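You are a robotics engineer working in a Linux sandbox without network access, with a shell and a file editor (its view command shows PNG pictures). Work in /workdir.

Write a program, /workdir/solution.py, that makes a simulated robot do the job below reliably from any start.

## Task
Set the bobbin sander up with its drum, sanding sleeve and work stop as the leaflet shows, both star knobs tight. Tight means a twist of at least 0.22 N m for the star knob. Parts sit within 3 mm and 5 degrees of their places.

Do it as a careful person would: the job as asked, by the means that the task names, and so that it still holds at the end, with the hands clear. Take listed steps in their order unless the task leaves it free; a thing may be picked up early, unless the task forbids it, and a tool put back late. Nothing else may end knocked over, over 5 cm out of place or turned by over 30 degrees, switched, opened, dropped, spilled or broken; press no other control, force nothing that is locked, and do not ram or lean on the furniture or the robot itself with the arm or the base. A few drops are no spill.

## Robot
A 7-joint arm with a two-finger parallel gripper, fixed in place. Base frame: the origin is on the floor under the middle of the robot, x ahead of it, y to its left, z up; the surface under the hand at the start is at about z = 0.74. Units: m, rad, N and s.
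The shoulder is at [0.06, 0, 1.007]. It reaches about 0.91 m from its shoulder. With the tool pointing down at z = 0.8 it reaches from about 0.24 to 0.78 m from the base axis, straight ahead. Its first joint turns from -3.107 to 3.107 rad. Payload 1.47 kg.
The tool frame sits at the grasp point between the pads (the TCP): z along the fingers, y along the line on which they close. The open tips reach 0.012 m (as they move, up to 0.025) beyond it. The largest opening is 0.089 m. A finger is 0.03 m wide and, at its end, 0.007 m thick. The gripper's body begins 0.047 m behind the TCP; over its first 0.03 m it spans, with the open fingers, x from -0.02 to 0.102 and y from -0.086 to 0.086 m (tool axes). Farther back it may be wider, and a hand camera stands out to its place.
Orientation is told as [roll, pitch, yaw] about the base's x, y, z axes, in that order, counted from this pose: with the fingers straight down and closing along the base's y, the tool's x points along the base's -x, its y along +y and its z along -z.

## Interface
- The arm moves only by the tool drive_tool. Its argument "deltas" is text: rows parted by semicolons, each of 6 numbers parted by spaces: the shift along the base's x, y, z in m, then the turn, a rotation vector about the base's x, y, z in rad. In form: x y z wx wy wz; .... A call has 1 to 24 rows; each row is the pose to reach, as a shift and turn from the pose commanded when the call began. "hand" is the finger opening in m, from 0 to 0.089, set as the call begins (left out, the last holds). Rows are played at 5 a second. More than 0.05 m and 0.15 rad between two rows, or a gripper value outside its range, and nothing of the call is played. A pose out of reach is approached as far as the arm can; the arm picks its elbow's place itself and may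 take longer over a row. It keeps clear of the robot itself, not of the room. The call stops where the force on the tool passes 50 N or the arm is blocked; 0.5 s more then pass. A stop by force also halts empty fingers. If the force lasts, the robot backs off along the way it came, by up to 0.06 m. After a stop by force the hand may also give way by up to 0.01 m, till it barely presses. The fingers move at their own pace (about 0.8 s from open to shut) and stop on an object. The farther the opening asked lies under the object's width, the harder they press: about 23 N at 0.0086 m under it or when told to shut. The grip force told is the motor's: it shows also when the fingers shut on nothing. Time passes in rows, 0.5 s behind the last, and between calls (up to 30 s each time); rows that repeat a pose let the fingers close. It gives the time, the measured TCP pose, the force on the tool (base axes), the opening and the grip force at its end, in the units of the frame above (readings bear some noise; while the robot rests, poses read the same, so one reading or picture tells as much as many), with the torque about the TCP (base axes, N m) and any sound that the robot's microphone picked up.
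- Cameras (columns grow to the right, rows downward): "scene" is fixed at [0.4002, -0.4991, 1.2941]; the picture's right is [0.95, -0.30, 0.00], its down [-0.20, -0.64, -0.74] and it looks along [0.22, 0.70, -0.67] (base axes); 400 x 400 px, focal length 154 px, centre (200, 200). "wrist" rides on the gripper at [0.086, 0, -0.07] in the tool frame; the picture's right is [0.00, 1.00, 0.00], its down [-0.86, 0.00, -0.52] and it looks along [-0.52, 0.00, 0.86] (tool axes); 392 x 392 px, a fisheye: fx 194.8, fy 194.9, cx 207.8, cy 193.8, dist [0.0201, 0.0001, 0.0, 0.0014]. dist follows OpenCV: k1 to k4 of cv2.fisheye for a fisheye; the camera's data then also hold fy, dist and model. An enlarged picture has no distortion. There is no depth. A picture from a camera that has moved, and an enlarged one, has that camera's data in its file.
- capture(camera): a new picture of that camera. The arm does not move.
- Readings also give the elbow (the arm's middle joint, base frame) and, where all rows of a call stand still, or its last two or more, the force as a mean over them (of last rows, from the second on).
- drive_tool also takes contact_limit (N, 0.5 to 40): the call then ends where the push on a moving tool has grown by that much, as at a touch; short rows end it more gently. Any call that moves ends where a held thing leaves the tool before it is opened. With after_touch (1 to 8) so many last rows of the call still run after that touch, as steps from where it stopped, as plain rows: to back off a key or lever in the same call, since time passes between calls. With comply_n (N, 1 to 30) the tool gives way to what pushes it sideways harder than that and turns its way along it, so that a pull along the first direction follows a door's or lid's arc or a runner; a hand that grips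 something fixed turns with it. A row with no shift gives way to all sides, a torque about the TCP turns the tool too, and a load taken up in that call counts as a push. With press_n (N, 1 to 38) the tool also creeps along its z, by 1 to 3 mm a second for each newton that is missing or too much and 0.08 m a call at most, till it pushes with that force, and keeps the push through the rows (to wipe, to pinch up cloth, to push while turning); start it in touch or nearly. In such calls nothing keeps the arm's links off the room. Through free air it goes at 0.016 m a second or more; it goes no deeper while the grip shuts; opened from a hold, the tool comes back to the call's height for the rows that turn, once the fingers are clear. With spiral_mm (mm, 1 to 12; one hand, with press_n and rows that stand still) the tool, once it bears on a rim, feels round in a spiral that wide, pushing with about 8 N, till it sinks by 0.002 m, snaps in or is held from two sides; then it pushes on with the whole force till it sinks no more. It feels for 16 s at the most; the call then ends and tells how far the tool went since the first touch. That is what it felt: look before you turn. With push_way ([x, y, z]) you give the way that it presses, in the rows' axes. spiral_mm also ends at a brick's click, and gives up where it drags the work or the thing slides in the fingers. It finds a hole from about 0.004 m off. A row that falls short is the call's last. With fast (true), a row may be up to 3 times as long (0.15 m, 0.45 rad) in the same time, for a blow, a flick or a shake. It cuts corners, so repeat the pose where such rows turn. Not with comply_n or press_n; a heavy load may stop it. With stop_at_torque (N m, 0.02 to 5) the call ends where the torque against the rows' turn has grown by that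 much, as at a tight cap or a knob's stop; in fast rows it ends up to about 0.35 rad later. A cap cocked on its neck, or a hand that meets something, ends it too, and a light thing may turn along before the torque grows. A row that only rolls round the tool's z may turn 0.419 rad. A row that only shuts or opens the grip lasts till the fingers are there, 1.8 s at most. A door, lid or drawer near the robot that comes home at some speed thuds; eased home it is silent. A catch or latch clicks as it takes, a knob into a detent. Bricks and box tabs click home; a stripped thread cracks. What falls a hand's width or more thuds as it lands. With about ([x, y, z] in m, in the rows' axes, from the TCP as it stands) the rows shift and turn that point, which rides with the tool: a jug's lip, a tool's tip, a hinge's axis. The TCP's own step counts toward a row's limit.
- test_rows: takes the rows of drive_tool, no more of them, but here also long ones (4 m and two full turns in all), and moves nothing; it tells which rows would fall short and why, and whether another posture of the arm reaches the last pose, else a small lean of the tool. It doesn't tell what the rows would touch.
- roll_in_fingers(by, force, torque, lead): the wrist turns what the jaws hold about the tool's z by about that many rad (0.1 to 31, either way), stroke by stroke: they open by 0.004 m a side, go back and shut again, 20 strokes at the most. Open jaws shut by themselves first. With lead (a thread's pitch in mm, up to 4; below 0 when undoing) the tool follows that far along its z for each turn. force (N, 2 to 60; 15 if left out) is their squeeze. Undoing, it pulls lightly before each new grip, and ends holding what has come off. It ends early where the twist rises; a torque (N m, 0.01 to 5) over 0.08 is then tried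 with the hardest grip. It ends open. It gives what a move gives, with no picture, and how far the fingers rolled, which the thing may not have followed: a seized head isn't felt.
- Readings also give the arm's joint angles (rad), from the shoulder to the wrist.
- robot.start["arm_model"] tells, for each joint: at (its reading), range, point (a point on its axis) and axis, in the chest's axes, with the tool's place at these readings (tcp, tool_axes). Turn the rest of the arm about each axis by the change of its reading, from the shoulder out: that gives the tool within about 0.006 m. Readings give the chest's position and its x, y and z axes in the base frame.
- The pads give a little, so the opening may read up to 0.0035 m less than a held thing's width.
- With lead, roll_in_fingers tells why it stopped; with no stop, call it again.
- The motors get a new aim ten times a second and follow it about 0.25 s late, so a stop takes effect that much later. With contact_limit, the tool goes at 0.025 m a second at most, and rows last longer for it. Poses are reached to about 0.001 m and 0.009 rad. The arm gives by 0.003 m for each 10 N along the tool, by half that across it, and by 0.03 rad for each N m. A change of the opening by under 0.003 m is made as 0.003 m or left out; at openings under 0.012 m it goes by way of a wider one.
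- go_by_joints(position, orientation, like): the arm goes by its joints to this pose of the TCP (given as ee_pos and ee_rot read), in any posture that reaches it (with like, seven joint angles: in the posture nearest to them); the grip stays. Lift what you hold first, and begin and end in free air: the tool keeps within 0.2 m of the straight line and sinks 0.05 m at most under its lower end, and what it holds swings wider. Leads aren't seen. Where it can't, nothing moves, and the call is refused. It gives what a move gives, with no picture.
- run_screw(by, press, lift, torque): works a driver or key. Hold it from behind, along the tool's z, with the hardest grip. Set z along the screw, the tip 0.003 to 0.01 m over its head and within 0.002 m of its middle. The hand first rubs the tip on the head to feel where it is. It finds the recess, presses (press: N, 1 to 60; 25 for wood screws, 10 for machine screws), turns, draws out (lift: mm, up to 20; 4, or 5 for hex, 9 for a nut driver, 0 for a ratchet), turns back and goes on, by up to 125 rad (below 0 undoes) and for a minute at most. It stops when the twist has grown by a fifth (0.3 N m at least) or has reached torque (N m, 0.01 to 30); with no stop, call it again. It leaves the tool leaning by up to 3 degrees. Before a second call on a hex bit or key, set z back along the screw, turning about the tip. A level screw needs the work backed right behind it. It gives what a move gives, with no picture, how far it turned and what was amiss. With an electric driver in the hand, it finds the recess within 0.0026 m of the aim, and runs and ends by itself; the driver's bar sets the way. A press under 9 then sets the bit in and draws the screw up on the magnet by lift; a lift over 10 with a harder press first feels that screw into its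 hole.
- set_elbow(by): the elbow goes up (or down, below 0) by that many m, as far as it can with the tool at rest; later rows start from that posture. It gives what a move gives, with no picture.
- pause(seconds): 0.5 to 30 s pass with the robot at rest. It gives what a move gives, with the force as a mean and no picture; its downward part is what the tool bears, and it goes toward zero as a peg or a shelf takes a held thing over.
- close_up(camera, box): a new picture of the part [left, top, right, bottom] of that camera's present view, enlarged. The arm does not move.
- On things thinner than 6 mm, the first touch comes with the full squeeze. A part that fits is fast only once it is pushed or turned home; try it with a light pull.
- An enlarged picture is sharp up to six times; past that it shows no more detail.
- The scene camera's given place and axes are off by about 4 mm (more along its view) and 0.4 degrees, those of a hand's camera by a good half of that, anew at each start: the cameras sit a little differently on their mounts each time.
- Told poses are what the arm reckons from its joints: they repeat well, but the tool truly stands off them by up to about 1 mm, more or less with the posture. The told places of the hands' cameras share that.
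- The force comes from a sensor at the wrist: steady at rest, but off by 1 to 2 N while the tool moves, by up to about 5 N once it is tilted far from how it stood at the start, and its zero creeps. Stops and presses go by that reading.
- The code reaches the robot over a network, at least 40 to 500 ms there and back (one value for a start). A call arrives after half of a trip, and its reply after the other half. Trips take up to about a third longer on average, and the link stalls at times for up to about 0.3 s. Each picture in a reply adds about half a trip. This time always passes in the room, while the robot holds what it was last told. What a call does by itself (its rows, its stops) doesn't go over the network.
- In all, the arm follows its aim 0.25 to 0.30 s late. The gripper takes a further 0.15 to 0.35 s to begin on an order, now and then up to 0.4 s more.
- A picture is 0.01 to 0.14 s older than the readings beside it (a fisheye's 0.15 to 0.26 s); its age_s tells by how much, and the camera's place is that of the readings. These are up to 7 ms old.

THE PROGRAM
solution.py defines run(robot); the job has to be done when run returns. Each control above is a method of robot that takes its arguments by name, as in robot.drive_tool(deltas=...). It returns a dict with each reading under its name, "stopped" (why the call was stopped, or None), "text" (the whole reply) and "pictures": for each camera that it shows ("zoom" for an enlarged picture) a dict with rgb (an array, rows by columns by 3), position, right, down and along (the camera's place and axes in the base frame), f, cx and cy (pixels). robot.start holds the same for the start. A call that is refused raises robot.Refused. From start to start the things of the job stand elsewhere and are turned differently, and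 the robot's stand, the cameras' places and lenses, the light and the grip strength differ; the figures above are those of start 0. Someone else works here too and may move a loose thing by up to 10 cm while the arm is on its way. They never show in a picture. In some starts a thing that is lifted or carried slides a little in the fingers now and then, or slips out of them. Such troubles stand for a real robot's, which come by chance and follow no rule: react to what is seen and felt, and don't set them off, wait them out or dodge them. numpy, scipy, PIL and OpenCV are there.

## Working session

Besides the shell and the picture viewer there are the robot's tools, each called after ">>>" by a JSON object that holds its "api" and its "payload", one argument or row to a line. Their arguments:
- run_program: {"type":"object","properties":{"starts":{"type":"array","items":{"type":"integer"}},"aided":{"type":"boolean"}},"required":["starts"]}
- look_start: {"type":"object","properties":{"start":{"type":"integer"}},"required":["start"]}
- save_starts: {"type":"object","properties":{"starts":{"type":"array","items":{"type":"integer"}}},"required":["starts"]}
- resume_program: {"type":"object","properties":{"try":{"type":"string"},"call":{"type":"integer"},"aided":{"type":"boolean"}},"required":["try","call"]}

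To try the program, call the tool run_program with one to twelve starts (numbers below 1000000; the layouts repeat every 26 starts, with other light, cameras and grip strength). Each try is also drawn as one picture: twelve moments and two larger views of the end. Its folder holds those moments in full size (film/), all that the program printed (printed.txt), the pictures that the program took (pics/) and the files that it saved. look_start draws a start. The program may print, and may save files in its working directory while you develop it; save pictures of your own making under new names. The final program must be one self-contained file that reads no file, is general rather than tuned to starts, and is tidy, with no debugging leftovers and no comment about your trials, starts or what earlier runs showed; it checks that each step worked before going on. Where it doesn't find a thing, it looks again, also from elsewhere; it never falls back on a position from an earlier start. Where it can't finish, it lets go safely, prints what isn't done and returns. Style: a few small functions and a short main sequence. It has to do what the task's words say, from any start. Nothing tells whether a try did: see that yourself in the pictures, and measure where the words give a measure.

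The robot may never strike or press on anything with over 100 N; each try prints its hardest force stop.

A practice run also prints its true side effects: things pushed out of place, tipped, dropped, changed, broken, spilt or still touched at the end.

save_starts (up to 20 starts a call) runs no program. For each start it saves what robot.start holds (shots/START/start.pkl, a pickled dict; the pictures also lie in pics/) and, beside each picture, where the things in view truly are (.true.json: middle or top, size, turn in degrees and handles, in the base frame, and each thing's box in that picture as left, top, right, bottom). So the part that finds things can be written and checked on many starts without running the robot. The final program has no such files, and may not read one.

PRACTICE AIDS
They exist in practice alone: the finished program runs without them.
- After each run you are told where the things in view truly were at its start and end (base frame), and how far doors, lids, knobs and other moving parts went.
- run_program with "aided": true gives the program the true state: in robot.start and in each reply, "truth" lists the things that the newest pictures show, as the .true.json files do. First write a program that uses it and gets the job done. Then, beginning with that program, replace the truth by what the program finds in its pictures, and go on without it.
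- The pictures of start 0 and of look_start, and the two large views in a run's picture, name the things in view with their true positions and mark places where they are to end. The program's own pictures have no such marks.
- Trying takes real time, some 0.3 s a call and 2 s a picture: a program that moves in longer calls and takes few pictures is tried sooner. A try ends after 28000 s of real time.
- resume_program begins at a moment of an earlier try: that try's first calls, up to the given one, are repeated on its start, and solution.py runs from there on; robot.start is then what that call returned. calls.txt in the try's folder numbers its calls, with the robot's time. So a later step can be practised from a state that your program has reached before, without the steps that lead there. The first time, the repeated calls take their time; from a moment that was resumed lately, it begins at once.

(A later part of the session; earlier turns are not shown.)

View /tmp/a.png

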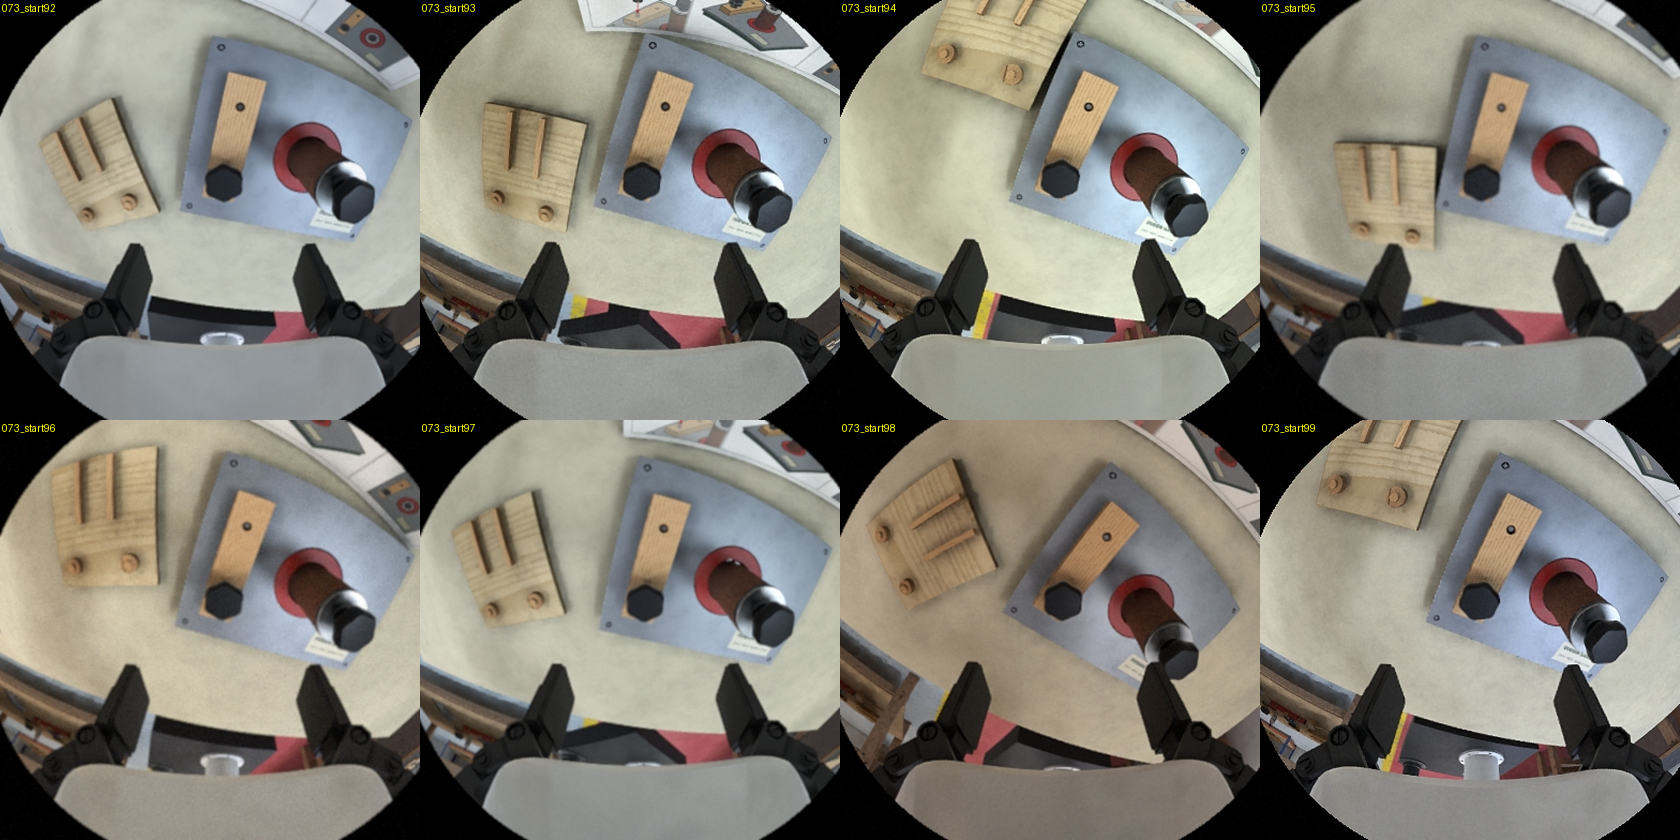

